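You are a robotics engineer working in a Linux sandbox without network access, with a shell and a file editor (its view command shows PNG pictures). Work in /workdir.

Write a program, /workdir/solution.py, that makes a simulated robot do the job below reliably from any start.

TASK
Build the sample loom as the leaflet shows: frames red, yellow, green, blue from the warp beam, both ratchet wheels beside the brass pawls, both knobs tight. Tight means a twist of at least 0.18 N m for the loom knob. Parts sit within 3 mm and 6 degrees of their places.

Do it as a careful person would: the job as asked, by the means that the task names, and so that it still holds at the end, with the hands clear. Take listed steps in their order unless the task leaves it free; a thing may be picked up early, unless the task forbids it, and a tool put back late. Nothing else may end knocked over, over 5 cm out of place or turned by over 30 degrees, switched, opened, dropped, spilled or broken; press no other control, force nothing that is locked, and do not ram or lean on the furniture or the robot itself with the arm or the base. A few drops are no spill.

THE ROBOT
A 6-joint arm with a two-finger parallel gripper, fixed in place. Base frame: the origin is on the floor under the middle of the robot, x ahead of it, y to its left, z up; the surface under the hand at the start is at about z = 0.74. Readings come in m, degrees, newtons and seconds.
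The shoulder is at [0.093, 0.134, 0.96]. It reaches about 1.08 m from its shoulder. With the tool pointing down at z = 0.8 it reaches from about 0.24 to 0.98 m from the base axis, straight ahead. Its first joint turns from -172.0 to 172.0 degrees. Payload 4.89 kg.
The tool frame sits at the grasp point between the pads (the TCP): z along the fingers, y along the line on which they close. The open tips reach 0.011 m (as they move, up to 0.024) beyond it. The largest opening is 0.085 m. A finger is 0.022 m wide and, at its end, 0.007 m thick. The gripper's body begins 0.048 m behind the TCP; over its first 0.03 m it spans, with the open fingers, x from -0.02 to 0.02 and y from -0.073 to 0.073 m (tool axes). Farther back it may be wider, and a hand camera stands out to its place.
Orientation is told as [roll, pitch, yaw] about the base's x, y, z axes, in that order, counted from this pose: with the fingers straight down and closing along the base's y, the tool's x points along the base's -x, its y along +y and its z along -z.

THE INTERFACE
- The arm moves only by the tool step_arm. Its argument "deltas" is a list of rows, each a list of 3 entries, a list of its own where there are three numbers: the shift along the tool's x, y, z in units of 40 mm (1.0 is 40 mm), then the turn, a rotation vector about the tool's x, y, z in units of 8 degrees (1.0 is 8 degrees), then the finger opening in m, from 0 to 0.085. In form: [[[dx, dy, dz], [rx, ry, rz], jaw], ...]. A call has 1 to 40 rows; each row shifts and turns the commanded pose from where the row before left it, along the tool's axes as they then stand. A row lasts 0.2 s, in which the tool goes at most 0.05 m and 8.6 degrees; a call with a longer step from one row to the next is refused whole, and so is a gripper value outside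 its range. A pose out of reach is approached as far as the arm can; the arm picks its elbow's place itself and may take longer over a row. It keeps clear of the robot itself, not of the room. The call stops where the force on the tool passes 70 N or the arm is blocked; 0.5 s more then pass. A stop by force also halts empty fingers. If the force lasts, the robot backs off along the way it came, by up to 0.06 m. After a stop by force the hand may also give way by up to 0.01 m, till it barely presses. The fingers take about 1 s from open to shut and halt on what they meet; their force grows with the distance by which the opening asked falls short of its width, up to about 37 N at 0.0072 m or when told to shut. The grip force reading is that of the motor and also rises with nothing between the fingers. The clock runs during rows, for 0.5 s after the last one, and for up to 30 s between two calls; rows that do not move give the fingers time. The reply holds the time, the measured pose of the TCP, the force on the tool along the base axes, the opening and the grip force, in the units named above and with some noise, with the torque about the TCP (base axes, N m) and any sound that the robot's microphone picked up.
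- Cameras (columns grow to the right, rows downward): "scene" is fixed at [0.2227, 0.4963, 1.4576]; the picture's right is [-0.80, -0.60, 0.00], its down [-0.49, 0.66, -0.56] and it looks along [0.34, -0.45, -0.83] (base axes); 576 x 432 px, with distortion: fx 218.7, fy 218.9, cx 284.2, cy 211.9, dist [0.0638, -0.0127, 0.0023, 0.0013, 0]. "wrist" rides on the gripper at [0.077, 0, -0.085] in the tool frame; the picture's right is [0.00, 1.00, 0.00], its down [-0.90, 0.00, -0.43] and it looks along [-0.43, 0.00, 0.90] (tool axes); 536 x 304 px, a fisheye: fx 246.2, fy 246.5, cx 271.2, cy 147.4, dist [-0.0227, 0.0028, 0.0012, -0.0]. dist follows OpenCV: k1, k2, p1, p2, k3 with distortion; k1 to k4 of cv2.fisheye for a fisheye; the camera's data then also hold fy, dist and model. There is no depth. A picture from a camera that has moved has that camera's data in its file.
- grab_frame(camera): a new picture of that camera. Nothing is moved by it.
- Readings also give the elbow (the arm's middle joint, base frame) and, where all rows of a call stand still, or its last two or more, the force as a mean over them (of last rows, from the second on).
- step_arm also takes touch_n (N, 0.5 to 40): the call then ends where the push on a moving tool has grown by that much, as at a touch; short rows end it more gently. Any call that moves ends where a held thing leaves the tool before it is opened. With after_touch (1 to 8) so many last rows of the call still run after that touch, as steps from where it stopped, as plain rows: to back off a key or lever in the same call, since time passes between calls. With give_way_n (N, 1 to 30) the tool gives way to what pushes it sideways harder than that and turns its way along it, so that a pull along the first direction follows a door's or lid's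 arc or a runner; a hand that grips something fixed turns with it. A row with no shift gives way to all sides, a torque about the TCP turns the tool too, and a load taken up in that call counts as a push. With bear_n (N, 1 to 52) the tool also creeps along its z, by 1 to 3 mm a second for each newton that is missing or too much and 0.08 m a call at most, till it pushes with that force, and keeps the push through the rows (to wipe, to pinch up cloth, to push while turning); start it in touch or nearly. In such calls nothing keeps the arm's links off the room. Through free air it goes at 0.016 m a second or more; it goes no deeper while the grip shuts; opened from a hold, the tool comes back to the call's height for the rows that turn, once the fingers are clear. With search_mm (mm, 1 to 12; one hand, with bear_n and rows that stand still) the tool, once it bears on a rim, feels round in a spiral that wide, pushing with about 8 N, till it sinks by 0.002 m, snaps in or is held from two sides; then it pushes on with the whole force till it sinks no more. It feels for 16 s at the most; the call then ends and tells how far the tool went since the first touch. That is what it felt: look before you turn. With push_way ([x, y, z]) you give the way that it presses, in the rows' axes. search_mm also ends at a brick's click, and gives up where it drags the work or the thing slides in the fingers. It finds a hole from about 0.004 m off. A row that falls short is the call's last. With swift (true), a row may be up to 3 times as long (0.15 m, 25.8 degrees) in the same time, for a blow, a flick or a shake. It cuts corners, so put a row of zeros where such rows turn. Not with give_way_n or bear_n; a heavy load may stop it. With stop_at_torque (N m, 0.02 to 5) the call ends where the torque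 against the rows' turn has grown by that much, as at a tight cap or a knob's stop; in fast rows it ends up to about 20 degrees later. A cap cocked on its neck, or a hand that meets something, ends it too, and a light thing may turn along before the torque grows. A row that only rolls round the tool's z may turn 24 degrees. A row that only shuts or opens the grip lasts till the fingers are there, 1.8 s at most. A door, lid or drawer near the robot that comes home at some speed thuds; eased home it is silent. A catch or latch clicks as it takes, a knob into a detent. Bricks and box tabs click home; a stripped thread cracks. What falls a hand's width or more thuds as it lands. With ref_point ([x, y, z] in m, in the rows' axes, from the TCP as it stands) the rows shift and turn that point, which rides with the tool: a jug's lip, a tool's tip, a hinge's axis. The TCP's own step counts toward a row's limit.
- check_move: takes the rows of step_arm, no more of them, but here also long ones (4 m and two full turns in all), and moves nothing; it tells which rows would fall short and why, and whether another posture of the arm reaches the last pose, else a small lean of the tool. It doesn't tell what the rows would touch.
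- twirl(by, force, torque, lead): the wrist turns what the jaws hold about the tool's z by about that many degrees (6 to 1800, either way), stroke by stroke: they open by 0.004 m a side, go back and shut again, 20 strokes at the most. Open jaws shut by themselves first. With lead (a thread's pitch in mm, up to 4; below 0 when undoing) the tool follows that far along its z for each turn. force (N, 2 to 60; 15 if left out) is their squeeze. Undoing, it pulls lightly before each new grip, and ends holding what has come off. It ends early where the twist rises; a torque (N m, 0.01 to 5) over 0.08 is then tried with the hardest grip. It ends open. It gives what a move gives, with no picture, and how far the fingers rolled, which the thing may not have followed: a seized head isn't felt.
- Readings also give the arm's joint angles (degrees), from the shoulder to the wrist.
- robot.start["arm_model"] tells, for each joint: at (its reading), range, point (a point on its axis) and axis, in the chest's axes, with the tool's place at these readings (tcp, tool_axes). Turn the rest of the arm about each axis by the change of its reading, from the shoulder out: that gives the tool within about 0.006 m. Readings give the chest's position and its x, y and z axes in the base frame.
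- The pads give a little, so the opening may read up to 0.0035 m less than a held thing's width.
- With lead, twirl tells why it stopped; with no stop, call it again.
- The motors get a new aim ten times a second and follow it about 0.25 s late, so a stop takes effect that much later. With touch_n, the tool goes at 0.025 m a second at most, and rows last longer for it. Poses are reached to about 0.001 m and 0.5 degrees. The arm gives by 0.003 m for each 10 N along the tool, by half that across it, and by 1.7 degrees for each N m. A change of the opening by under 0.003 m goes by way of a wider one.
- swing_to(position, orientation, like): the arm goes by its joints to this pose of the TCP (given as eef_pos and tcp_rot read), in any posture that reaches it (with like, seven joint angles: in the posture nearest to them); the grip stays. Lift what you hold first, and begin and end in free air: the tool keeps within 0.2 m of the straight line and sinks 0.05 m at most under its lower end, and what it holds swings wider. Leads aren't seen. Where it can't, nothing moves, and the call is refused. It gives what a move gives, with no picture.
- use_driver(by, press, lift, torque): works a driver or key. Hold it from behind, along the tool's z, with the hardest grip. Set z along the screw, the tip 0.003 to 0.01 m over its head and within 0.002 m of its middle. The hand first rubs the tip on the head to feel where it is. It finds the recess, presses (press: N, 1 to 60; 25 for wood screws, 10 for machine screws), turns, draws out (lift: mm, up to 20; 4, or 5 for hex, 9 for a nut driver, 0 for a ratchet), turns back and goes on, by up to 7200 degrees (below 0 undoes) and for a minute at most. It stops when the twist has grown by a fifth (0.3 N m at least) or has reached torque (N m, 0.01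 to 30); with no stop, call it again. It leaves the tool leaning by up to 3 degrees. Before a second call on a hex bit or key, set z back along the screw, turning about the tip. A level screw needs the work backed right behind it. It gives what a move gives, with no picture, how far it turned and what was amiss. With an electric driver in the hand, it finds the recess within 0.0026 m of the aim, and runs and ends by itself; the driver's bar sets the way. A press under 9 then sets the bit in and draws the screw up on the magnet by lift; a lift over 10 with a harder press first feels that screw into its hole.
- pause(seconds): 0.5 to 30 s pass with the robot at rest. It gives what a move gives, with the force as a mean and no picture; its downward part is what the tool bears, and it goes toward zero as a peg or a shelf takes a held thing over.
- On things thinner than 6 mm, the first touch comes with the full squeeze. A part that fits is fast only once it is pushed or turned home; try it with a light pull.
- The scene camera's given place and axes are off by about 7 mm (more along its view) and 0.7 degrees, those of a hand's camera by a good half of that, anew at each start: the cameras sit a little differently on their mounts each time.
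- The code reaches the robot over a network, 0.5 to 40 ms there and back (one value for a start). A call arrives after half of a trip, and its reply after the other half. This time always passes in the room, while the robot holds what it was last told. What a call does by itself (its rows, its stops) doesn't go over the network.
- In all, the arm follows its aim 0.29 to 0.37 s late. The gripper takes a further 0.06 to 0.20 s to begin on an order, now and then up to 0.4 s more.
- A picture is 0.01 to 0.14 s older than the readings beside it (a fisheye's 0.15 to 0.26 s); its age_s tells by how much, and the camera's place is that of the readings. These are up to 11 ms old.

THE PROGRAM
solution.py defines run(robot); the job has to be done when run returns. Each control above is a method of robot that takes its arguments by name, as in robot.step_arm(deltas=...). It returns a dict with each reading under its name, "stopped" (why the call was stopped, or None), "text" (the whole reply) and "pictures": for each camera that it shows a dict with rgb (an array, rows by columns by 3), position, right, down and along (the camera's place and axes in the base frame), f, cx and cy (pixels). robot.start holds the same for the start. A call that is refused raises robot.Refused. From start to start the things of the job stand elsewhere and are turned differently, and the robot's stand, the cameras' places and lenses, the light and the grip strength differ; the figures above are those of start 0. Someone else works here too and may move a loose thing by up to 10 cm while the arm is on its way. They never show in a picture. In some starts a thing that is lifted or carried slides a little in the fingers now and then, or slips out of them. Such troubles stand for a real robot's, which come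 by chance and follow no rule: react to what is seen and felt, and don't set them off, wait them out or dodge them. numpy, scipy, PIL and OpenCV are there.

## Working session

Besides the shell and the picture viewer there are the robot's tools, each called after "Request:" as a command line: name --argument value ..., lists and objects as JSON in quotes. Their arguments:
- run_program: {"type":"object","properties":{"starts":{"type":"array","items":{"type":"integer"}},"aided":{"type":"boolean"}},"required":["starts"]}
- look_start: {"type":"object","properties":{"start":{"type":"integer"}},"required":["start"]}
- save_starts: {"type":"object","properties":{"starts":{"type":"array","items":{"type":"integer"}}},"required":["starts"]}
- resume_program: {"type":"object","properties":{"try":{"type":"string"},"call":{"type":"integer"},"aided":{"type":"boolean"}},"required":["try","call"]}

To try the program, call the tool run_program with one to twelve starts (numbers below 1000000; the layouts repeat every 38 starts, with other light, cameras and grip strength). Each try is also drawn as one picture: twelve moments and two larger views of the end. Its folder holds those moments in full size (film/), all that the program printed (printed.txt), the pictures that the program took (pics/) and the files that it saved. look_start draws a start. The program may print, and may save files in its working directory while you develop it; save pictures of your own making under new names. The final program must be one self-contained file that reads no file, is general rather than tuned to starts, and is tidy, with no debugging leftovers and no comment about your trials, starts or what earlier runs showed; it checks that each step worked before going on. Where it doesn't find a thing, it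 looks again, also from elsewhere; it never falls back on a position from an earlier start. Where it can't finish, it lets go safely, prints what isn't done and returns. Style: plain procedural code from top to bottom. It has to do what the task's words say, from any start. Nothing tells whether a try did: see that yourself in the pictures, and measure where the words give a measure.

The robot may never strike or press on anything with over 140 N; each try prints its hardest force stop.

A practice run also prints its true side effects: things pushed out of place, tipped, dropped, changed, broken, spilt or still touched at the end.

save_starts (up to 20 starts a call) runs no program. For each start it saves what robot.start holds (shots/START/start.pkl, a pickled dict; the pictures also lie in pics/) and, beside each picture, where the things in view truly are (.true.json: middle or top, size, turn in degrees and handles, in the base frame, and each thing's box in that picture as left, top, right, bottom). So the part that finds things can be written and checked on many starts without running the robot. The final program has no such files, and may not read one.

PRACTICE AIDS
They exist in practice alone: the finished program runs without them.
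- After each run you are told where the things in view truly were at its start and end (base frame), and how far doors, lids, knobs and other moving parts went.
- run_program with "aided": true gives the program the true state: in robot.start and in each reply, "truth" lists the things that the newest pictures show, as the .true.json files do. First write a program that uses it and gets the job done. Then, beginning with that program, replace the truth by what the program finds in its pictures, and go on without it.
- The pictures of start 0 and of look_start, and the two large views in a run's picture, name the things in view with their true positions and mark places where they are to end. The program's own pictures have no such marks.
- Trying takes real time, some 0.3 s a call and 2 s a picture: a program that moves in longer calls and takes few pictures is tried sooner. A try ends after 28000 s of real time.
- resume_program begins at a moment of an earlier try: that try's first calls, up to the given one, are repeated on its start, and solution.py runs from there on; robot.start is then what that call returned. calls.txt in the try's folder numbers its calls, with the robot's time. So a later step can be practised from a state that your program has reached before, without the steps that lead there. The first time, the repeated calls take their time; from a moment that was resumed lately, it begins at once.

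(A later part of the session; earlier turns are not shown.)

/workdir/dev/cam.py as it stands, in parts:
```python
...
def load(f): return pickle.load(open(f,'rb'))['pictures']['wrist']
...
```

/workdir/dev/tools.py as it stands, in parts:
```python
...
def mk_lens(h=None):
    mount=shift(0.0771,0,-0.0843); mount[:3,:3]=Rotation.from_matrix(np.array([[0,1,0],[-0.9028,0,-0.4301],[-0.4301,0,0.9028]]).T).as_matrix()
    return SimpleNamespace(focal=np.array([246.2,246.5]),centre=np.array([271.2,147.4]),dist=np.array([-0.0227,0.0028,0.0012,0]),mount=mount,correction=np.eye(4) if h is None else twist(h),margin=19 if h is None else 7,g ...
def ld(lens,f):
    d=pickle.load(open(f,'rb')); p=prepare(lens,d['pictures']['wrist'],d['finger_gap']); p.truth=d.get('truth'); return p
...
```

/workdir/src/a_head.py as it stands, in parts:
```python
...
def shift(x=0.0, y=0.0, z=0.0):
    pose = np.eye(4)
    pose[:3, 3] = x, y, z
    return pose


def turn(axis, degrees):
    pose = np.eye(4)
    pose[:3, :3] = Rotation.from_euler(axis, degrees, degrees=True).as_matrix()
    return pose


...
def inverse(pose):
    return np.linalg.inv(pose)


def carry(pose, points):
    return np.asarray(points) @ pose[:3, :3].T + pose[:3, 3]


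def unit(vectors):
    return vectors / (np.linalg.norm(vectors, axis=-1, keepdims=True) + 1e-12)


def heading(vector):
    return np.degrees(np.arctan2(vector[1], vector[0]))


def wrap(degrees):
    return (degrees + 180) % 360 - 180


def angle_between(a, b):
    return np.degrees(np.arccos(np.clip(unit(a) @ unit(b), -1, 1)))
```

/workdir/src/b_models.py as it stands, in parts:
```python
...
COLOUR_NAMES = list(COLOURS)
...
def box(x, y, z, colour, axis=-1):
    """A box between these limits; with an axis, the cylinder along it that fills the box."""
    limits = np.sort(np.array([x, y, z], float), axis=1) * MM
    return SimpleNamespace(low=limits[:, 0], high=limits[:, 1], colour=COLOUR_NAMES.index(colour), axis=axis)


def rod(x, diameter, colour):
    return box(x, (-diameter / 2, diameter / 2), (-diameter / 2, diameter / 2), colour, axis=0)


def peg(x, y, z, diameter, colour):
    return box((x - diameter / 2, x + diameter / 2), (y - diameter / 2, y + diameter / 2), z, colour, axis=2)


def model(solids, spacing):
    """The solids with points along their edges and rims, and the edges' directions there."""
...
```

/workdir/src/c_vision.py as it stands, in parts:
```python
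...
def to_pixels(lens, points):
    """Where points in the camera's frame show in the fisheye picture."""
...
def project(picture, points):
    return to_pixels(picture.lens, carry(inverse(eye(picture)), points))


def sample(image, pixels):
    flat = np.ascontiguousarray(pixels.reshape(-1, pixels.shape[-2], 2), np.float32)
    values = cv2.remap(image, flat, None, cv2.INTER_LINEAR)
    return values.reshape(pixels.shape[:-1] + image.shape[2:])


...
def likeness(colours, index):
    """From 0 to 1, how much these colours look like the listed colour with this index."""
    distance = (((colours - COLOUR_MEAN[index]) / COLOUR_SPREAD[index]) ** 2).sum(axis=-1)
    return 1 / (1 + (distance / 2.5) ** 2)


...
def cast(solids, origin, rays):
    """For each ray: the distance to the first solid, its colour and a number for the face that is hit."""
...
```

```bash
cd /workdir
cat >> src/b_models.py <<'E'
def loom_model():
    """x runs from the warp beam to the take-up roller, z up from the table; the pawls are on the -y side."""
    solids = [box((-151, 151), (-82, 82), (0, 17), "wood")]
    ribs = [-61] + [slot + side * 4.6 for slot in (-45, -25, -5, 15) for side in (-1, 1)] + [31]
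    for side in (1, -1):
        wall, inner = (side * 66, side * 82), (side * 57.2, side * 66)
        solids += [box((-151, 151), wall, (17, 39), "wood"), box((-61, 31), wall, (57, 117), "wood"),
                   box((-61, 31), inner, (17, 31), "wood"), box((52, 74), wall, (57, 96.6), "walnut"),
                   peg(-15, side * 74, (117, 136), 5.5, "steel"), peg(63, side * 74, (96.6, 109.5), 5, "steel")]
        solids += [box(x, wall, (39, 57), "wood") for x in ((-151, -105.8), (-94.2, 96.8), (108.4, 151))]
        solids += [box(ribs[i:i + 2], inner, (31, 116), "wood") for i in range(0, 10, 2)]
        for end in (1, -1):
            solids += [box((end * 129.2, end * 151), wall, (57, 81), "wood"),
                       peg(end * 140, side * 74, (81, 93.6), 5, "steel"),
                       box((63 + end * 4.8, 63 + end * 11), inner, (17, 96.6), "walnut")]
    return model(solids, 5)


def roller_model(*winding):
    """x runs along the axle, the ratchet wheel is at -x."""
    return model([*winding, rod((-62, 62), 30, "wood"), rod((-86, 86), 9.5, "steel"), rod((-90, -86), 30, "brass")], 3)


def frame_model(height, colour):
    top = height / 2
    return model([box((-65, 65), (-4, 4), (side * top, side * (top - 12)), colour) for side in (1, -1)]
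                 + [box((side * 65, side * 54), (-4, 4), (-top, top), colour) for side in (1, -1)], 2.5)


def bar_model(width, height, colour):
    holes = [peg(x, 0, (-height / 2 - 0.05, height / 2 + 0.05), 7.4, "hole") for x in (-74, 74)]
    return model([box((-86, 86), (-width / 2, width / 2), (-height / 2, height / 2), colour)] + holes, 2.5)


def part(name, kind, shape, x, z, drop, y=0):
    """x, y and z give the part's place in the loom; it goes down into that place from drop higher up."""
    body = shape.solids[0]
    size = body.high - body.low
    return SimpleNamespace(name=name, kind=kind, shape=shape, colour=body.colour, length=size[0], width=size[1],
                           top=body.high[2], place=shift(x * MM, y * MM, z * MM) @ turn("z", 90), drop=drop * MM,
                           pose=None, done=False)


def parts_list():
    """The parts in the leaflet's order."""
    beam = bar_model(22, 18, "wood")
    knob = model([peg(0, 0, (-9, 9), 27.4, "knob"), peg(0, 0, (-9.05, 9.05), 7.4, "hole")], 1.5)
    return [part("warp beam", "roller", roller_model(rod((-50, 50), 41, "yarn")), -100, 44, 18),
            part("take-up roller", "roller", roller_model(), 102.6, 44, 18),
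            part("red heddle frame", "frame", frame_model(80, "red"), -45, 71, 86),
            part("yellow heddle frame", "frame", frame_model(80, "yellow"), -25, 71, 86),
            part("green heddle frame", "frame", frame_model(80, "green"), -5, 71, 86),
            part("blue heddle frame", "frame", frame_model(80, "blue"), 15, 71, 86),
            part("reed", "frame", frame_model(64, "black"), 63, 63, 66),
            part("reed rail", "bar", bar_model(20, 16, "walnut"), 63, 104.6, 13),
            part("back cross beam", "bar", beam, -140, 90, 13),
            part("front cross beam", "bar", beam, 140, 90, 13),
            part("castle board", "bar", bar_model(50, 12, "wood"), -15, 123, 19),
            part("first knob", "knob", knob, -15, 138, 7, y=74),
            part("second knob", "knob", knob, -15, 138, 7, y=-74)]


LOOM = loom_model()
LOOM_BULK = model([box((-153, 153), (-86, 84), (0, 60), "wood")]
                  + [box(x, (side * 56, side * 84), (0, top), "wood") for side in (1, -1)
                     for x, top in (((-63, 33), 118), ((50, 76), 108), ((128, 153), 92), ((-153, -128), 92))], 20)
LEAFLET = model([box((-210, 210), (0, 310), (-3, 0), "paper")], 10)
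LEAFLET_SLOPE = 59
BENCH_LENGTH, BENCH_DEPTH = 1.32, 0.78


E
cat > src/d_find.py <<'E'
# ---------------------------------------------------------------- finding things

FLAT = (20, 20, 1, 0.05, 0.05, 10)
LOOSE = (15, 15, 10, 12, 12, 12)


def grid_points(frame, size, cell):
    """The world points of a grid in the frame's x-y plane, around its origin."""
    x, y = np.meshgrid(*[(np.arange(round(side / cell)) - round(side / cell) // 2) * cell for side in size])
    return carry(frame, np.dstack([x, y, 0 * x]))


def open_view(picture, blockers):
    """1 where neither the fingers nor these things hide the room."""
    free = picture.free.copy()
    for shape, pose in blockers:
        for solid in shape.solids:
            inside = ((shape.points > solid.low - 1e-6) & (shape.points < solid.high + 1e-6)).all(axis=1)
            seen = carry(inverse(eye(picture)) @ pose, shape.points[inside])
            seen = seen[unit(seen)[:, 2] > 0.2]
            if len(seen) > 2:
                cv2.fillConvexPoly(free, cv2.convexHull(to_pixels(picture.lens, seen).round().astype(np.int32)), 0)
    return free


def top_view(pictures, images, points, blockers=()):
    """The images, one for each picture, laid on these points and averaged; close views count most."""
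    total, weights = 0, 0
    for picture, image in zip(pictures, images):
        pixels = project(picture, points)
        sight = eye(picture)[:3, 3] - points
        weight = sample(open_view(picture, blockers), pixels) * (0.3 / np.linalg.norm(sight, axis=-1)) ** 5
        total, weights = total + weight * sample(image, pixels), weights + weight
    return (total / (weights + 1e-9)).astype(np.float32), weights > 1e-4


def likely_poses(pictures, colour, size, height, middle, span, cell, count, blockers=(), rim=0.008):
    """The level poses at which a patch of this colour and size stands out best at this height."""
    points = grid_points(shift(middle[0], middle[1], height), (span, span), cell)
    like, _ = top_view(pictures, [likeness(picture.colours, colour) for picture in pictures], points, blockers)
    half = int((np.hypot(*size) / 2 + rim) / cell) + 1
    y, x = np.mgrid[-half:half + 1, -half:half + 1] * cell
    best, best_yaw = np.full(like.shape, -1.0), np.zeros(like.shape)
    for yaw in np.arange(0, 180, 3.0) if size[0] != size[1] else [0.0]:
        u, v = x * np.cos(yaw * DEG) + y * np.sin(yaw * DEG), y * np.cos(yaw * DEG) - x * np.sin(yaw * DEG)
        outside = np.maximum(np.abs(u) - size[0] / 2, np.abs(v) - size[1] / 2)
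        if size[0] == size[1]:
            outside = np.hypot(u, v) - size[0] / 2
        inner, ring = outside < 0, (outside > cell / 2) & (outside < rim + cell / 2)
        score = cv2.filter2D(like, -1, (inner / inner.sum() - ring / ring.sum()).astype(np.float32),
                             borderType=cv2.BORDER_REPLICATE)
        best_yaw[score > best] = yaw
        best = np.maximum(best, score)
    poses = []
    while len(poses) < count and best.max() > 0.08:
        row, column = np.unravel_index(best.argmax(), best.shape)
        poses.append(shift(*points[row, column]) @ turn("z", best_yaw[row, column]))
        x, y, _ = np.moveaxis(carry(inverse(poses[-1]), points), -1, 0)
        best[(np.abs(x) < max(size[0] / 3, 0.02)) & (np.abs(y) < max(size[1] / 2, 0.012))] = -1
    return poses


def best_fit(pictures, shape, poses, sigma, reaches, blockers=()):
    fits = [fit(pictures, shape, pose, sigma, reaches, blockers) for pose in poses]
    return max(fits, key=lambda result: result[1], default=(None, 0.0))


def find_loom(pictures, middle, span):
    """The loom's pose and how well the pictures bear it out."""
    spots = likely_poses(pictures, COLOUR_NAMES.index("wood"), (0.31, 0.175), TABLE_Z + 0.05, middle, span,
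                         0.006, 2, rim=0.03)
    poses = [spot @ shift(z=-0.05) @ turn("z", flip + off) for spot in spots for flip in (0, 180) for off in (-7, 7)]
    return best_fit(pictures, LOOM, poses, (40, 40, 1, 0.05, 0.05, 20), (20, 14, 10, 6, 3))


def find_bench(pictures, middle):
    """The bench's frame: origin in the middle of its front edge, y towards its back."""
    images = [likeness(picture.colours, COLOUR_NAMES.index("table")) for picture in pictures]
    cell, best = 0.004, (-1, None)
    frame = shift(middle[0], middle[1], TABLE_Z) @ turn("z", heading(middle) - 90)
    like, seen = top_view(pictures, images, grid_points(frame, (1.6, 1.6), cell))
    for yaw in np.arange(-60, 60, 0.5):
        spin = cv2.getRotationMatrix2D((200, 200), yaw, 1)
        rows, known = (cv2.warpAffine(image, spin, (400, 400))[80:200] for image in (like, seen.astype(np.float32)))
        step = ((rows[3:] - rows[:-3]) * known[3:] * known[:-3]).sum(axis=1)
        if step.max() > best[0]:
            best = step.max(), frame @ turn("z", yaw) @ shift(y=(step.argmax() + 81.5 - 200) * cell)
    frame = best[1]
    points = grid_points(frame @ shift(y=0.25), (2.4, 0.46), cell)
    slopes = []
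    for picture in pictures:
        pixels = project(picture, points)
        light, free = sample(picture.colours[..., 2].copy(), pixels), sample(picture.free, pixels)
        weight = (free[:, 3:] * free[:, :-3] > 0.99) / np.linalg.norm(eye(picture)[:3, 3] - points, axis=-1)[:, 3:] ** 4
        slopes.append((np.clip(light[:, 3:] - light[:, :-3], -0.3, 0.3) * weight, weight))
    slope = np.median(sum(s for s, _ in slopes) / (sum(w for _, w in slopes) + 1e-9), axis=0)
    apart = round(BENCH_LENGTH / cell)
    start = (slope[:-apart] - slope[apart:]).argmax()
    return frame @ shift((start + 1.5 - points.shape[1] // 2) * cell + BENCH_LENGTH / 2)


def find_leaflet(pictures, bench, blockers):
    """The pose of the leaflet's sheet, or None."""
    x, y = np.meshgrid(np.linspace(-0.2, 0.2, 9), (0.008, 0.05, 0.1))
    inner = np.c_[x.ravel(), y.ravel(), 0 * x.ravel()]
    outer = np.array([(x, -0.015, 0) for x in np.linspace(-0.2, 0.2, 9)]
                     + [(x, y, 0) for x in (-0.23, 0.23) for y in (0.01, 0.05, 0.1)])
    marks = carry(turn("x", LEAFLET_SLOPE), np.vstack([inner, outer]))
    feet = grid_points(bench @ shift(y=0.5), (0.9, 0.4), 0.012).reshape(-1, 1, 3)
    images = [np.clip(picture.colours[..., 2], 0, 0.6) for picture in pictures]
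    best = -1, None
    for yaw in np.arange(-30, 31, 4):
        spin = (bench @ turn("z", yaw))[:3, :3]
        light, _ = top_view(pictures, images, feet + marks @ spin.T)
        score = light[:, :len(inner)].mean(axis=1) - light[:, len(inner):].mean(axis=1)
        if score.max() > best[0]:
            best = score.max(), shift(*feet[score.argmax(), 0] - bench[:3, 3]) @ bench @ turn("z", yaw)
    pose, quality = fit(pictures, LEAFLET, best[1] @ turn("x", LEAFLET_SLOPE), (15, 8, 15, 1, 3, 3), (12, 8, 4), blockers)
    return pose if quality > 0.15 else None


def surface_match(pictures, shape, pose, blockers=(), only=None):
    """From 0 to 1, how well the pictures show the model's colours where it stands; only picks one colour."""
    values = []
    for picture in pictures:
        origin = carry(inverse(pose), eye(picture)[:3, 3])
        middles = [(s.low + s.high) / 2 + (s.high - s.low) / 2 * SCATTER for s in shape.solids if only in (None, s.colour)]
        rays = unit(np.vstack(middles) - origin)
        depth, colour, _ = cast(shape.solids, origin, rays)
        keep = np.isfinite(depth) & (colour == only if only else colour == shape.solids[0].colour)
        if keep.any():
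            pixels = project(picture, carry(pose, origin + rays[keep] * depth[keep, None]))
            like = likeness(sample(picture.colours, pixels), colour[keep])
            values.append(like[sample(open_view(picture, blockers), pixels) > 0.99])
    values = np.concatenate([[]] + values)
    return float(values.mean()) if len(values) > 5 else 0.0


SCATTER = np.random.default_rng(0).uniform(-0.8, 0.8, (60, 3))


def clearest(pictures, point, count, blockers):
    """The nearest pictures that show this point."""
    showing = [p for p in pictures if sample(open_view(p, blockers), project(p, [point]))[0] > 0.99]
    return sorted(showing, key=lambda picture: np.linalg.norm(eye(picture)[:3, 3] - point))[:count]


def judge(pictures, item, pose, reaches, blockers):
    """The part's pose fitted from this one, and how well its edges and colours show there."""
    sigma = (15, 15, 10, 0.1, 12, 12) if item.kind == "roller" else LOOSE
    pose, quality = fit(pictures, item.shape, pose, sigma, reaches, blockers)
    return pose, quality * np.sqrt(surface_match(pictures, item.shape, pose, blockers))


def find_part(pictures, item, middle, span, blockers):
    """The poses at which the pictures may show this part, each with its quality, the best first."""
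    height = TABLE_Z + {"roller": 0.026, "frame": 0.013 + 2 * item.top}.get(item.kind, 0.006 + 2 * item.top)
    size = (item.length, item.width)
    results = []
    for spot in likely_poses(pictures, item.colour, size, height, middle, span, 0.0025, 8 if span > 0.6 else 4, blockers):
        spot = spot if item.kind == "roller" else spot @ shift(z=-item.top)
        near = clearest(pictures, spot[:3, 3], 3, blockers)
        for flip in (0, 180) if item.kind == "roller" else (0,):
            if near:
                results.append(judge(near, item, spot @ turn("z", flip), (8, 5, 3, 2), blockers))
    return sorted(results, key=lambda result: -result[1])


E
cat > dev/t_find.py <<'E'
exec(open('/workdir/dev/tools.py').read())
def tname(n): return 'cross beam' if 'cross' in n else 'loom knob' if 'knob' in n else n
for s in map(int,sys.argv[1:]):
    D=f'runs/007_start{s}/'; lens=mk_lens(); t0=time.time()
    first=ld(lens,D+'first.pkl'); C=[ld(lens,D+f'c{k}.pkl') for k in range(4)]
    TR={}
    for f in glob.glob(D+'*.pkl'):
        for t in pickle.load(open(f,'rb'))['truth']: TR[t['name'],tuple(t['centre'])]=t
    L=[t for t in TR.values() if t['name']=='loom frame'][0]
    T,q=find_loom([first],first.tool[:3,3],1.5); msg=f"{s}: first {np.linalg.norm(T[:2,3]-L['centre'][:2])*1000:.0f}mm {wrap(heading(T[:3,0])-L['yaw']):.0f} q{q:.2f}"
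    T,q=find_loom(C[:1],T[:3,3],0.5); msg+=f" | c0 {np.linalg.norm(T[:2,3]-L['centre'][:2])*1000:.0f}mm {wrap(heading(T[:3,0])-L['yaw']):.0f} q{q:.2f}"
    T,q=fit(C,LOOM,T,FLAT,(8,5,3,2,2),mount_sigma=[4,4,5,.5,.5,.5]); lens.margin=7
    S=[ld(lens,D+f's{k}.pkl') for k in range(7)]
    B=find_bench(S,T[:3,3]); bl=[(LOOM_BULK,T)]; LF=find_leaflet(S,B,bl)
    w=carry(B,[0.66,0,0]); msg+=f" q{q:.2f} | bench yaw {heading(B[:3,0]):.1f} wall u {-(w[0]+w[1])/2**.5:.3f} v {(w[0]-w[1])/2**.5:.3f}"
    lt=[t for t in TR.values() if t['name']=='loom leaflet']
    if LF is not None:
        bl.append((LEAFLET,LF)); msg+=f" leaf {carry(LF,[0,.155,0])} {heading(LF[:3,0]):.0f} slope {angle_between(LF[:3,2],np.array([0,0,1.])):.0f} vs {[(t['centre'][:2],t['yaw']) for t in lt]}"
    print(msg,f'{time.time()-t0:.0f}s'); t0=time.time(); out=''
    for it in parts_list():
        if it.name in('front cross beam','second knob'): continue
        R=find_part(S,it,carry(B,[0,0.3,0]),1.5,bl); ts=[t for t in TR.values() if t['name']==tname(it.name)]
        o=[]
        for pose,q in R[:len(ts)+2]:
            t=min(ts,key=lambda t:np.linalg.norm(pose[:3,3]-t['centre'])); d=np.linalg.norm(pose[:3,3]-t['centre'])*1000
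            flip='F' if it.kind=='roller' and abs(wrap(heading(pose[:3,0])-t['yaw']-90))>90 else ''
            o.append(f'{q:.2f}'+(f'({d:.0f}{flip})' if d<20 else 'x'))
        out+=f" {it.name[:6]}:{','.join(o)}"
    print('   ',out,f'{time.time()-t0:.0f}s',flush=True)
    pickle.dump((lens,T,B,LF),open(f'/tmp/w{s}.pkl','wb'))
E
export OMP_NUM_THREADS=1 OPENBLAS_NUM_THREADS=1; (python3 dev/t_find.py 0 4 5 10 11 > /tmp/o1 2>&1 & python3 dev/t_find.py 12 13 14 16 19 > /tmp/o2 2>&1; wait); cat /tmp/o1 /tmp/o2
```

```text
0: first 5mm 0 q0.75 | c0 1mm 1 q0.78 q0.77 | bench yaw -134.9 wall u 0.520 v 0.346 leaf [ 0.73 -0.52  0.88] -122 slope 60 vs [([0.748, -0.531], -122.0)] 15s
     warp b:0.68(2),0.59(2F),0.40x take-u:0.64(5F),0.56(6),0.36x red he:0.62(2),0.32x,0.28x yellow:0.55(1),0.24x,0.19x green :0.68(2),0.33x,0.27x blue h:0.60(3),0.22x,0.21x reed:0.56x,0.55(3),0.23x reed r:0.81(3),0.45x,0.33x back c:0.92(2),0.66(2),0.52x,0.45x castle:0.73(2),0.39x,0.36x first :0.90(1),0.74(2),0.36x,0.28x 50s
4: first 3mm -0 q0.49 | c0 3mm -0 q0.50 q0.76 | bench yaw -135.0 wall u 0.516 v 0.444 leaf [ 0.79 -0.62  0.88] -133 slope 59 vs [([0.799, -0.634], -134.0)] 15s
     warp b:0.67(4),0.53(3F),0.28x take-u:0.69(6),0.62(7F),0.38x red he:0.59(3),0.38(7),0.28x yellow:0.39(3),0.24x,0.19x green :0.63(4),0.38x,0.28x blue h:0.53(4),0.20x,0.18x reed:0.40x,0.36(4),0.26x reed r:0.79(1),0.40x,0.37x back c:0.76(3),0.70(3),0.52x,0.47x castle:0.73(4),0.34x,0.25x first :0.77(2),0.55(6),0.36x,0.35x 53s
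5: first 7mm -0 q0.57 | c0 50mm -178 q0.30 q0.25 | bench yaw -134.9 wall u 0.570 v 0.444 leaf [ 0.77 -0.62  0.87] -123 slope 59 vs [([0.787, -0.639], -123.0)] 14s
     warp b:0.65(4),0.54(3F),0.34x take-u:0.53(5),0.43x,0.43x red he:0.55(6),0.55(6),0.36(16) yellow:0.42(5),0.29x,0.19x green :0.59(6),0.35x,0.24x blue h:0.50(7),0.20x,0.18x reed:0.16x,0.15x,0.12x reed r:0.68(6),0.47x,0.36x back c:0.70(4),0.63(7),0.42x,0.30x castle:0.65x,0.63(8),0.58x first :0.66(4),0.61(7),0.38x,0.32x 50s
10: first 12mm -0 q0.49 | c0 43mm 7 q0.13 q0.13 | bench yaw -116.9 wall u 0.241 v 0.411 leaf [ 0.81 -0.    0.87] -135 slope 59 vs [([0.798, -0.701], -132.0)] 14s
     warp b:0.21x,0.17x,0.16x take-u:0.36x,0.33x,0.29x red he:0.28(10),0.13x,0.13x yellow:0.24(4),0.11x,0.09x green :0.45(8),0.23x,0.17x blue h:0.44(5),0.28x,0.21x reed:0.19x,0.05x,0.04x reed r:0.15x,0.15x,0.14x back c:0.17(4),0.17(4),0.12x,0.08x castle:0.42(9),0.23x,0.08x first :0.19x,0.19x,0.13x,0.13x 47s
11: first 3mm 1 q0.66 | c0 44mm 3 q0.26 q0.20 | bench yaw -134.8 wall u 0.671 v 0.494 leaf [ 0.71 -0.73  0.87] -136 slope 59 vs [([0.72, -0.746], -137.0)] 16s
     warp b:0.49(3),0.41(2F),0.27x take-u:0.49(10),0.41(8F),0.35x red he:0.57(7),0.57(7),0.40x yellow:0.45(6),0.22x,0.20x green :0.73(7),0.35x,0.35x blue h:0.49(6),0.22x,0.21x reed:0.15x,0.15x,0.14x reed r:0.60(7),0.40x,0.23x back c:0.63(6),0.55(5),0.35x,0.34x castle:0.60x,0.50(2),0.35x first :0.63(2),0.58(4),0.27x,0.25x 50s
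12: first 8mm 1 q0.57 | c0 15mm 1 q0.32 q0.25 | bench yaw -135.3 wall u 0.566 v 0.444 leaf [ 0.73 -0.62  0.88] -133 slope 60 vs [([0.744, -0.627], -133.0)] 15s
     warp b:0.61(8),0.50(9F),0.23x take-u:0.48(11),0.39(12F),0.38x red he:0.47(7),0.21(15),0.19x yellow:0.44x,0.41(7),0.23x green :0.53(8),0.22x,0.18x blue h:0.41(6),0.15x,0.15x reed:0.71x,0.57x,0.26x reed r:0.76(6),0.43x,0.36x back c:0.67(8),0.61(8),0.37x,0.34x castle:0.61(7),0.31x,0.26x first :0.72(9),0.56(10),0.23x,0.21x 49s
13: first 4mm -0 q0.77 | c0 5mm -0 q0.72 q0.76 | bench yaw -135.0 wall u 0.469 v 0.346 leaf [ 0.75 -0.48  0.88] -148 slope 60 vs [([0.763, -0.496], -148.0)] 13s
     warp b:0.62(2),0.54(2F),0.22x take-u:0.57(5),0.54(6F),0.42x red he:0.56(2),0.31x,0.28(13) yellow:0.45(2),0.21x,0.18x green :0.73(1),0.36x,0.21x blue h:0.51(3),0.20x,0.19x reed:0.58(4),0.55x,0.30x reed r:0.74(2),0.40x,0.33x back c:0.76(1),0.47(1),0.47x,0.40x castle:0.69(2),0.34x,0.34x first :0.81(2),0.78(1),0.40x,0.26x 53s
14: first 5mm 0 q0.63 | c0 2mm 0 q0.69 q0.69 | bench yaw -134.9 wall u 0.521 v 0.397 leaf [ 0.74 -0.58  0.88] -143 slope 60 vs [([0.757, -0.597], -143.0)] 15s
     warp b:0.65(4),0.54(4F),0.21x take-u:0.51(4F),0.46(5),0.42x red he:0.48(2),0.34x,0.34x yellow:0.45(1),0.22x,0.20x green :0.55(1),0.30x,0.22x blue h:0.41(2),0.16x,0.15(17) reed:0.47(3),0.26x,0.24x reed r:0.87(3),0.42x,0.40x back c:0.87(2),0.80(2),0.52x,0.42x castle:0.81(3),0.38x,0.31x first :0.81(3),0.78(2),0.37x,0.30x 52s
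16: first 7mm 0 q0.65 | c0 5mm 0 q0.66 q0.70 | bench yaw -134.7 wall u 0.768 v 0.549 leaf [ 0.68 -0.86  0.88] -126 slope 59 vs [([0.687, -0.874], -125.0)] 13s
     warp b:0.64(4),0.52(6F),0.23x take-u:0.42x,0.42x,0.40x red he:0.57(3),0.57(3),0.33x yellow:0.51(2),0.29x,0.21x green :0.77(3),0.52x,0.40x blue h:0.53(2),0.21x,0.20x reed:0.50(3),0.21x,0.19x reed r:0.78(5),0.41x,0.38x back c:0.91(2),0.78(3),0.42x,0.42x castle:0.56(6),0.33x,0.31x first :0.83(5),0.77(4),0.45x,0.34x 52s
19: first 5mm -0 q0.70 | c0 19mm -1 q0.31 q0.31 | bench yaw -134.8 wall u 0.670 v 0.396 leaf [ 0.65 -0.67  0.88] -130 slope 60 vs [([0.67, -0.682], -130.0)] 13s
     warp b:0.68(2),0.58(2F),0.25x take-u:0.60(4F),0.53(2),0.46x red he:0.58(6),0.31x,0.23x yellow:0.54(7),0.27x,0.21x green :0.73(5),0.28x,0.26x blue h:0.57(5),0.27x,0.25x reed:0.42(12),0.17x,0.17x reed r:0.83(4),0.49x,0.38x back c:0.88(4),0.70(3),0.51x,0.44x castle:0.72(3),0.39x,0.34x first :0.76(4),0.75(3),0.36x,0.29x 50s
```

```bash
cd /workdir; ls; wc -l src/*.py; cat src/a_head.py src/b_models.py
```

```text
dev
pics
runs
shots
solution.py
src
start0
tab.py
   65 src/a_head.py
  135 src/b_models.py
  221 src/c_vision.py
  168 src/d_find.py
  589 total
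"""Builds the sample loom: rollers, heddle frames, reed, reed rail, cross beams, castle board, knobs.

Everything is found with the wrist camera, by fitting the edges of solid models to its pictures.
Poses are 4 x 4 matrices in metres; the models are written in millimetres.
"""
from types import SimpleNamespace

import cv2
import numpy as np
from scipy.spatial.transform import Rotation

MM = 0.001
DEG = np.pi / 180
TABLE_Z = 0.74


# ---------------------------------------------------------------- poses

def shift(x=0.0, y=0.0, z=0.0):
    pose = np.eye(4)
    pose[:3, 3] = x, y, z
    return pose


def turn(axis, degrees):
    pose = np.eye(4)
    pose[:3, :3] = Rotation.from_euler(axis, degrees, degrees=True).as_matrix()
    return pose


def twist(six):
    """The pose of a shift followed by a rotation vector."""
    pose = shift(*six[:3])
    pose[:3, :3] = cv2.Rodrigues(np.array(six[3:], float))[0]
    return pose


def untwist(pose):
    return np.r_[pose[:3, 3], Rotation.from_matrix(pose[:3, :3]).as_rotvec()]


def inverse(pose):
    return np.linalg.inv(pose)


def carry(pose, points):
    return np.asarray(points) @ pose[:3, :3].T + pose[:3, 3]


def unit(vectors):
    return vectors / (np.linalg.norm(vectors, axis=-1, keepdims=True) + 1e-12)


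def heading(vector):
    return np.degrees(np.arctan2(vector[1], vector[0]))


def wrap(degrees):
    return (degrees + 180) % 360 - 180


def angle_between(a, b):
    return np.degrees(np.arccos(np.clip(unit(a) @ unit(b), -1, 1)))


# ---------------------------------------------------------------- models

# A colour is log(red / green), log(blue / green) and log(green), each counted from the table's grey:
# first its usual value, then how far it strays. "any" stands for whatever lies behind a thing.
COLOURS = {
    "any": ((0, 0, 0), (99, 99, 99)),
    "wood": ((0.27, -0.33, -0.15), (0.11, 0.15, 0.8)),
    "walnut": ((0.21, -0.07, -0.65), (0.10, 0.11, 0.45)),
    "yarn": ((-0.14, 0.37, -0.7), (0.10, 0.15, 0.5)),
    "red": ((0.70, -0.02, -0.65), (0.22, 0.13, 0.6)),
    "yellow": ((0.16, -0.65, 0.1), (0.11, 0.30, 0.6)),
    "green": ((-0.35, -0.24, -0.25), (0.15, 0.15, 0.6)),
    "blue": ((-0.27, 0.46, -0.5), (0.14, 0.17, 0.6)),
    "black": ((0.03, 0.05, -0.9), (0.07, 0.08, 0.42)),
    "knob": ((0.08, 0.04, -0.8), (0.07, 0.08, 0.5)),
    "brass": ((0.17, -0.45, -0.4), (0.12, 0.25, 0.8)),
    "steel": ((0.03, 0.0, 0.0), (0.15, 0.2, 1.5)),
    "hole": ((0.2, -0.15, -1.2), (0.4, 0.4, 1.2)),
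    "paper": ((0.0, 0.03, 0.55), (0.10, 0.12, 0.3)),
    "table": ((0.0, 0.0, -0.05), (0.05, 0.06, 0.45)),
}
COLOUR_NAMES = list(COLOURS)
COLOUR_MEAN = np.array([COLOURS[name][0] for name in COLOUR_NAMES], np.float32)
COLOUR_SPREAD = np.array([COLOURS[name][1] for name in COLOUR_NAMES], np.float32)


def box(x, y, z, colour, axis=-1):
    """A box between these limits; with an axis, the cylinder along it that fills the box."""
    limits = np.sort(np.array([x, y, z], float), axis=1) * MM
    return SimpleNamespace(low=limits[:, 0], high=limits[:, 1], colour=COLOUR_NAMES.index(colour), axis=axis)


def rod(x, diameter, colour):
    return box(x, (-diameter / 2, diameter / 2), (-diameter / 2, diameter / 2), colour, axis=0)


def peg(x, y, z, diameter, colour):
    return box((x - diameter / 2, x + diameter / 2), (y - diameter / 2, y + diameter / 2), z, colour, axis=2)


def model(solids, spacing):
    """The solids with points along their edges and rims, and the edges' directions there."""
    points, tangents = [], []
    for solid in solids:
        middle, half = (solid.low + solid.high) / 2, (solid.high - solid.low) / 2
        for along in range(3) if solid.axis < 0 else [solid.axis]:
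            a, b, c = np.roll(np.eye(3), -along, axis=0)
            if solid.axis < 0:
                count = max(2, round(2 * half[along] / (spacing * MM)))
                steps = (np.arange(count) + 0.5) / count * 2 - 1
                for corner in (b + c, b - c, c - b, -b - c):
                    points.append(middle + (steps[:, None] * a + corner) * half)
                    tangents.append(np.tile(a, (count, 1)))
            else:
                count = max(12, round(2 * np.pi * (half @ b) / (spacing * MM)))
                angles = np.arange(count)[:, None] * 2 * np.pi / count
                for end in (a, -a):
                    points.append(middle + (end + np.cos(angles) * b + np.sin(angles) * c) * half)
                    tangents.append(np.cos(angles) * c - np.sin(angles) * b)
    low, high = np.min([s.low for s in solids], axis=0), np.max([s.high for s in solids], axis=0)
    return SimpleNamespace(solids=solids, points=np.vstack(points), tangents=np.vstack(tangents),
                           spacing=spacing * MM, low=low, high=high)


def loom_model():
    """x runs from the warp beam to the take-up roller, z up from the table; the pawls are on the -y side."""
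    solids = [box((-151, 151), (-82, 82), (0, 17), "wood")]
    ribs = [-61] + [slot + side * 4.6 for slot in (-45, -25, -5, 15) for side in (-1, 1)] + [31]
    for side in (1, -1):
        wall, inner = (side * 66, side * 82), (side * 57.2, side * 66)
        solids += [box((-151, 151), wall, (17, 39), "wood"), box((-61, 31), wall, (57, 117), "wood"),
                   box((-61, 31), inner, (17, 31), "wood"), box((52, 74), wall, (57, 96.6), "walnut"),
                   peg(-15, side * 74, (117, 136), 5.5, "steel"), peg(63, side * 74, (96.6, 109.5), 5, "steel")]
        solids += [box(x, wall, (39, 57), "wood") for x in ((-151, -105.8), (-94.2, 96.8), (108.4, 151))]
        solids += [box(ribs[i:i + 2], inner, (31, 116), "wood") for i in range(0, 10, 2)]
        for end in (1, -1):
            solids += [box((end * 129.2, end * 151), wall, (57, 81), "wood"),
                       peg(end * 140, side * 74, (81, 93.6), 5, "steel"),
                       box((63 + end * 4.8, 63 + end * 11), inner, (17, 96.6), "walnut")]
    return model(solids, 5)


def roller_model(*winding):
    """x runs along the axle, the ratchet wheel is at -x."""
    return model([*winding, rod((-62, 62), 30, "wood"), rod((-86, 86), 9.5, "steel"), rod((-90, -86), 30, "brass")], 3)


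def frame_model(height, colour):
    top = height / 2
    return model([box((-65, 65), (-4, 4), (side * top, side * (top - 12)), colour) for side in (1, -1)]
                 + [box((side * 65, side * 54), (-4, 4), (-top, top), colour) for side in (1, -1)], 2.5)


def bar_model(width, height, colour):
    holes = [peg(x, 0, (-height / 2 - 0.05, height / 2 + 0.05), 7.4, "hole") for x in (-74, 74)]
    return model([box((-86, 86), (-width / 2, width / 2), (-height / 2, height / 2), colour)] + holes, 2.5)


def part(name, kind, shape, x, z, drop, y=0):
    """x, y and z give the part's place in the loom; it goes down into that place from drop higher up."""
    body = shape.solids[0]
    size = body.high - body.low
    return SimpleNamespace(name=name, kind=kind, shape=shape, colour=body.colour, length=size[0], width=size[1],
                           top=body.high[2], place=shift(x * MM, y * MM, z * MM) @ turn("z", 90), drop=drop * MM,
                           pose=None, done=False)


def parts_list():
    """The parts in the leaflet's order."""
    beam = bar_model(22, 18, "wood")
    knob = model([peg(0, 0, (-9, 9), 27.4, "knob"), peg(0, 0, (-9.05, 9.05), 7.4, "hole")], 1.5)
    return [part("warp beam", "roller", roller_model(rod((-50, 50), 41, "yarn")), -100, 44, 18),
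            part("take-up roller", "roller", roller_model(), 102.6, 44, 18),
            part("red heddle frame", "frame", frame_model(80, "red"), -45, 71, 86),
            part("yellow heddle frame", "frame", frame_model(80, "yellow"), -25, 71, 86),
            part("green heddle frame", "frame", frame_model(80, "green"), -5, 71, 86),
            part("blue heddle frame", "frame", frame_model(80, "blue"), 15, 71, 86),
            part("reed", "frame", frame_model(64, "black"), 63, 63, 66),
            part("reed rail", "bar", bar_model(20, 16, "walnut"), 63, 104.6, 13),
            part("back cross beam", "bar", beam, -140, 90, 13),
            part("front cross beam", "bar", beam, 140, 90, 13),
            part("castle board", "bar", bar_model(50, 12, "wood"), -15, 123, 19),
            part("first knob", "knob", knob, -15, 138, 7, y=74),
            part("second knob", "knob", knob, -15, 138, 7, y=-74)]


LOOM = loom_model()
LOOM_BULK = model([box((-153, 153), (-86, 84), (0, 60), "wood")]
                  + [box(x, (side * 56, side * 84), (0, top), "wood") for side in (1, -1)
                     for x, top in (((-63, 33), 118), ((50, 76), 108), ((128, 153), 92), ((-153, -128), 92))], 20)
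LEAFLET = model([box((-210, 210), (0, 310), (-3, 0), "paper")], 10)
LEAFLET_SLOPE = 59
BENCH_LENGTH, BENCH_DEPTH = 1.32, 0.78
```

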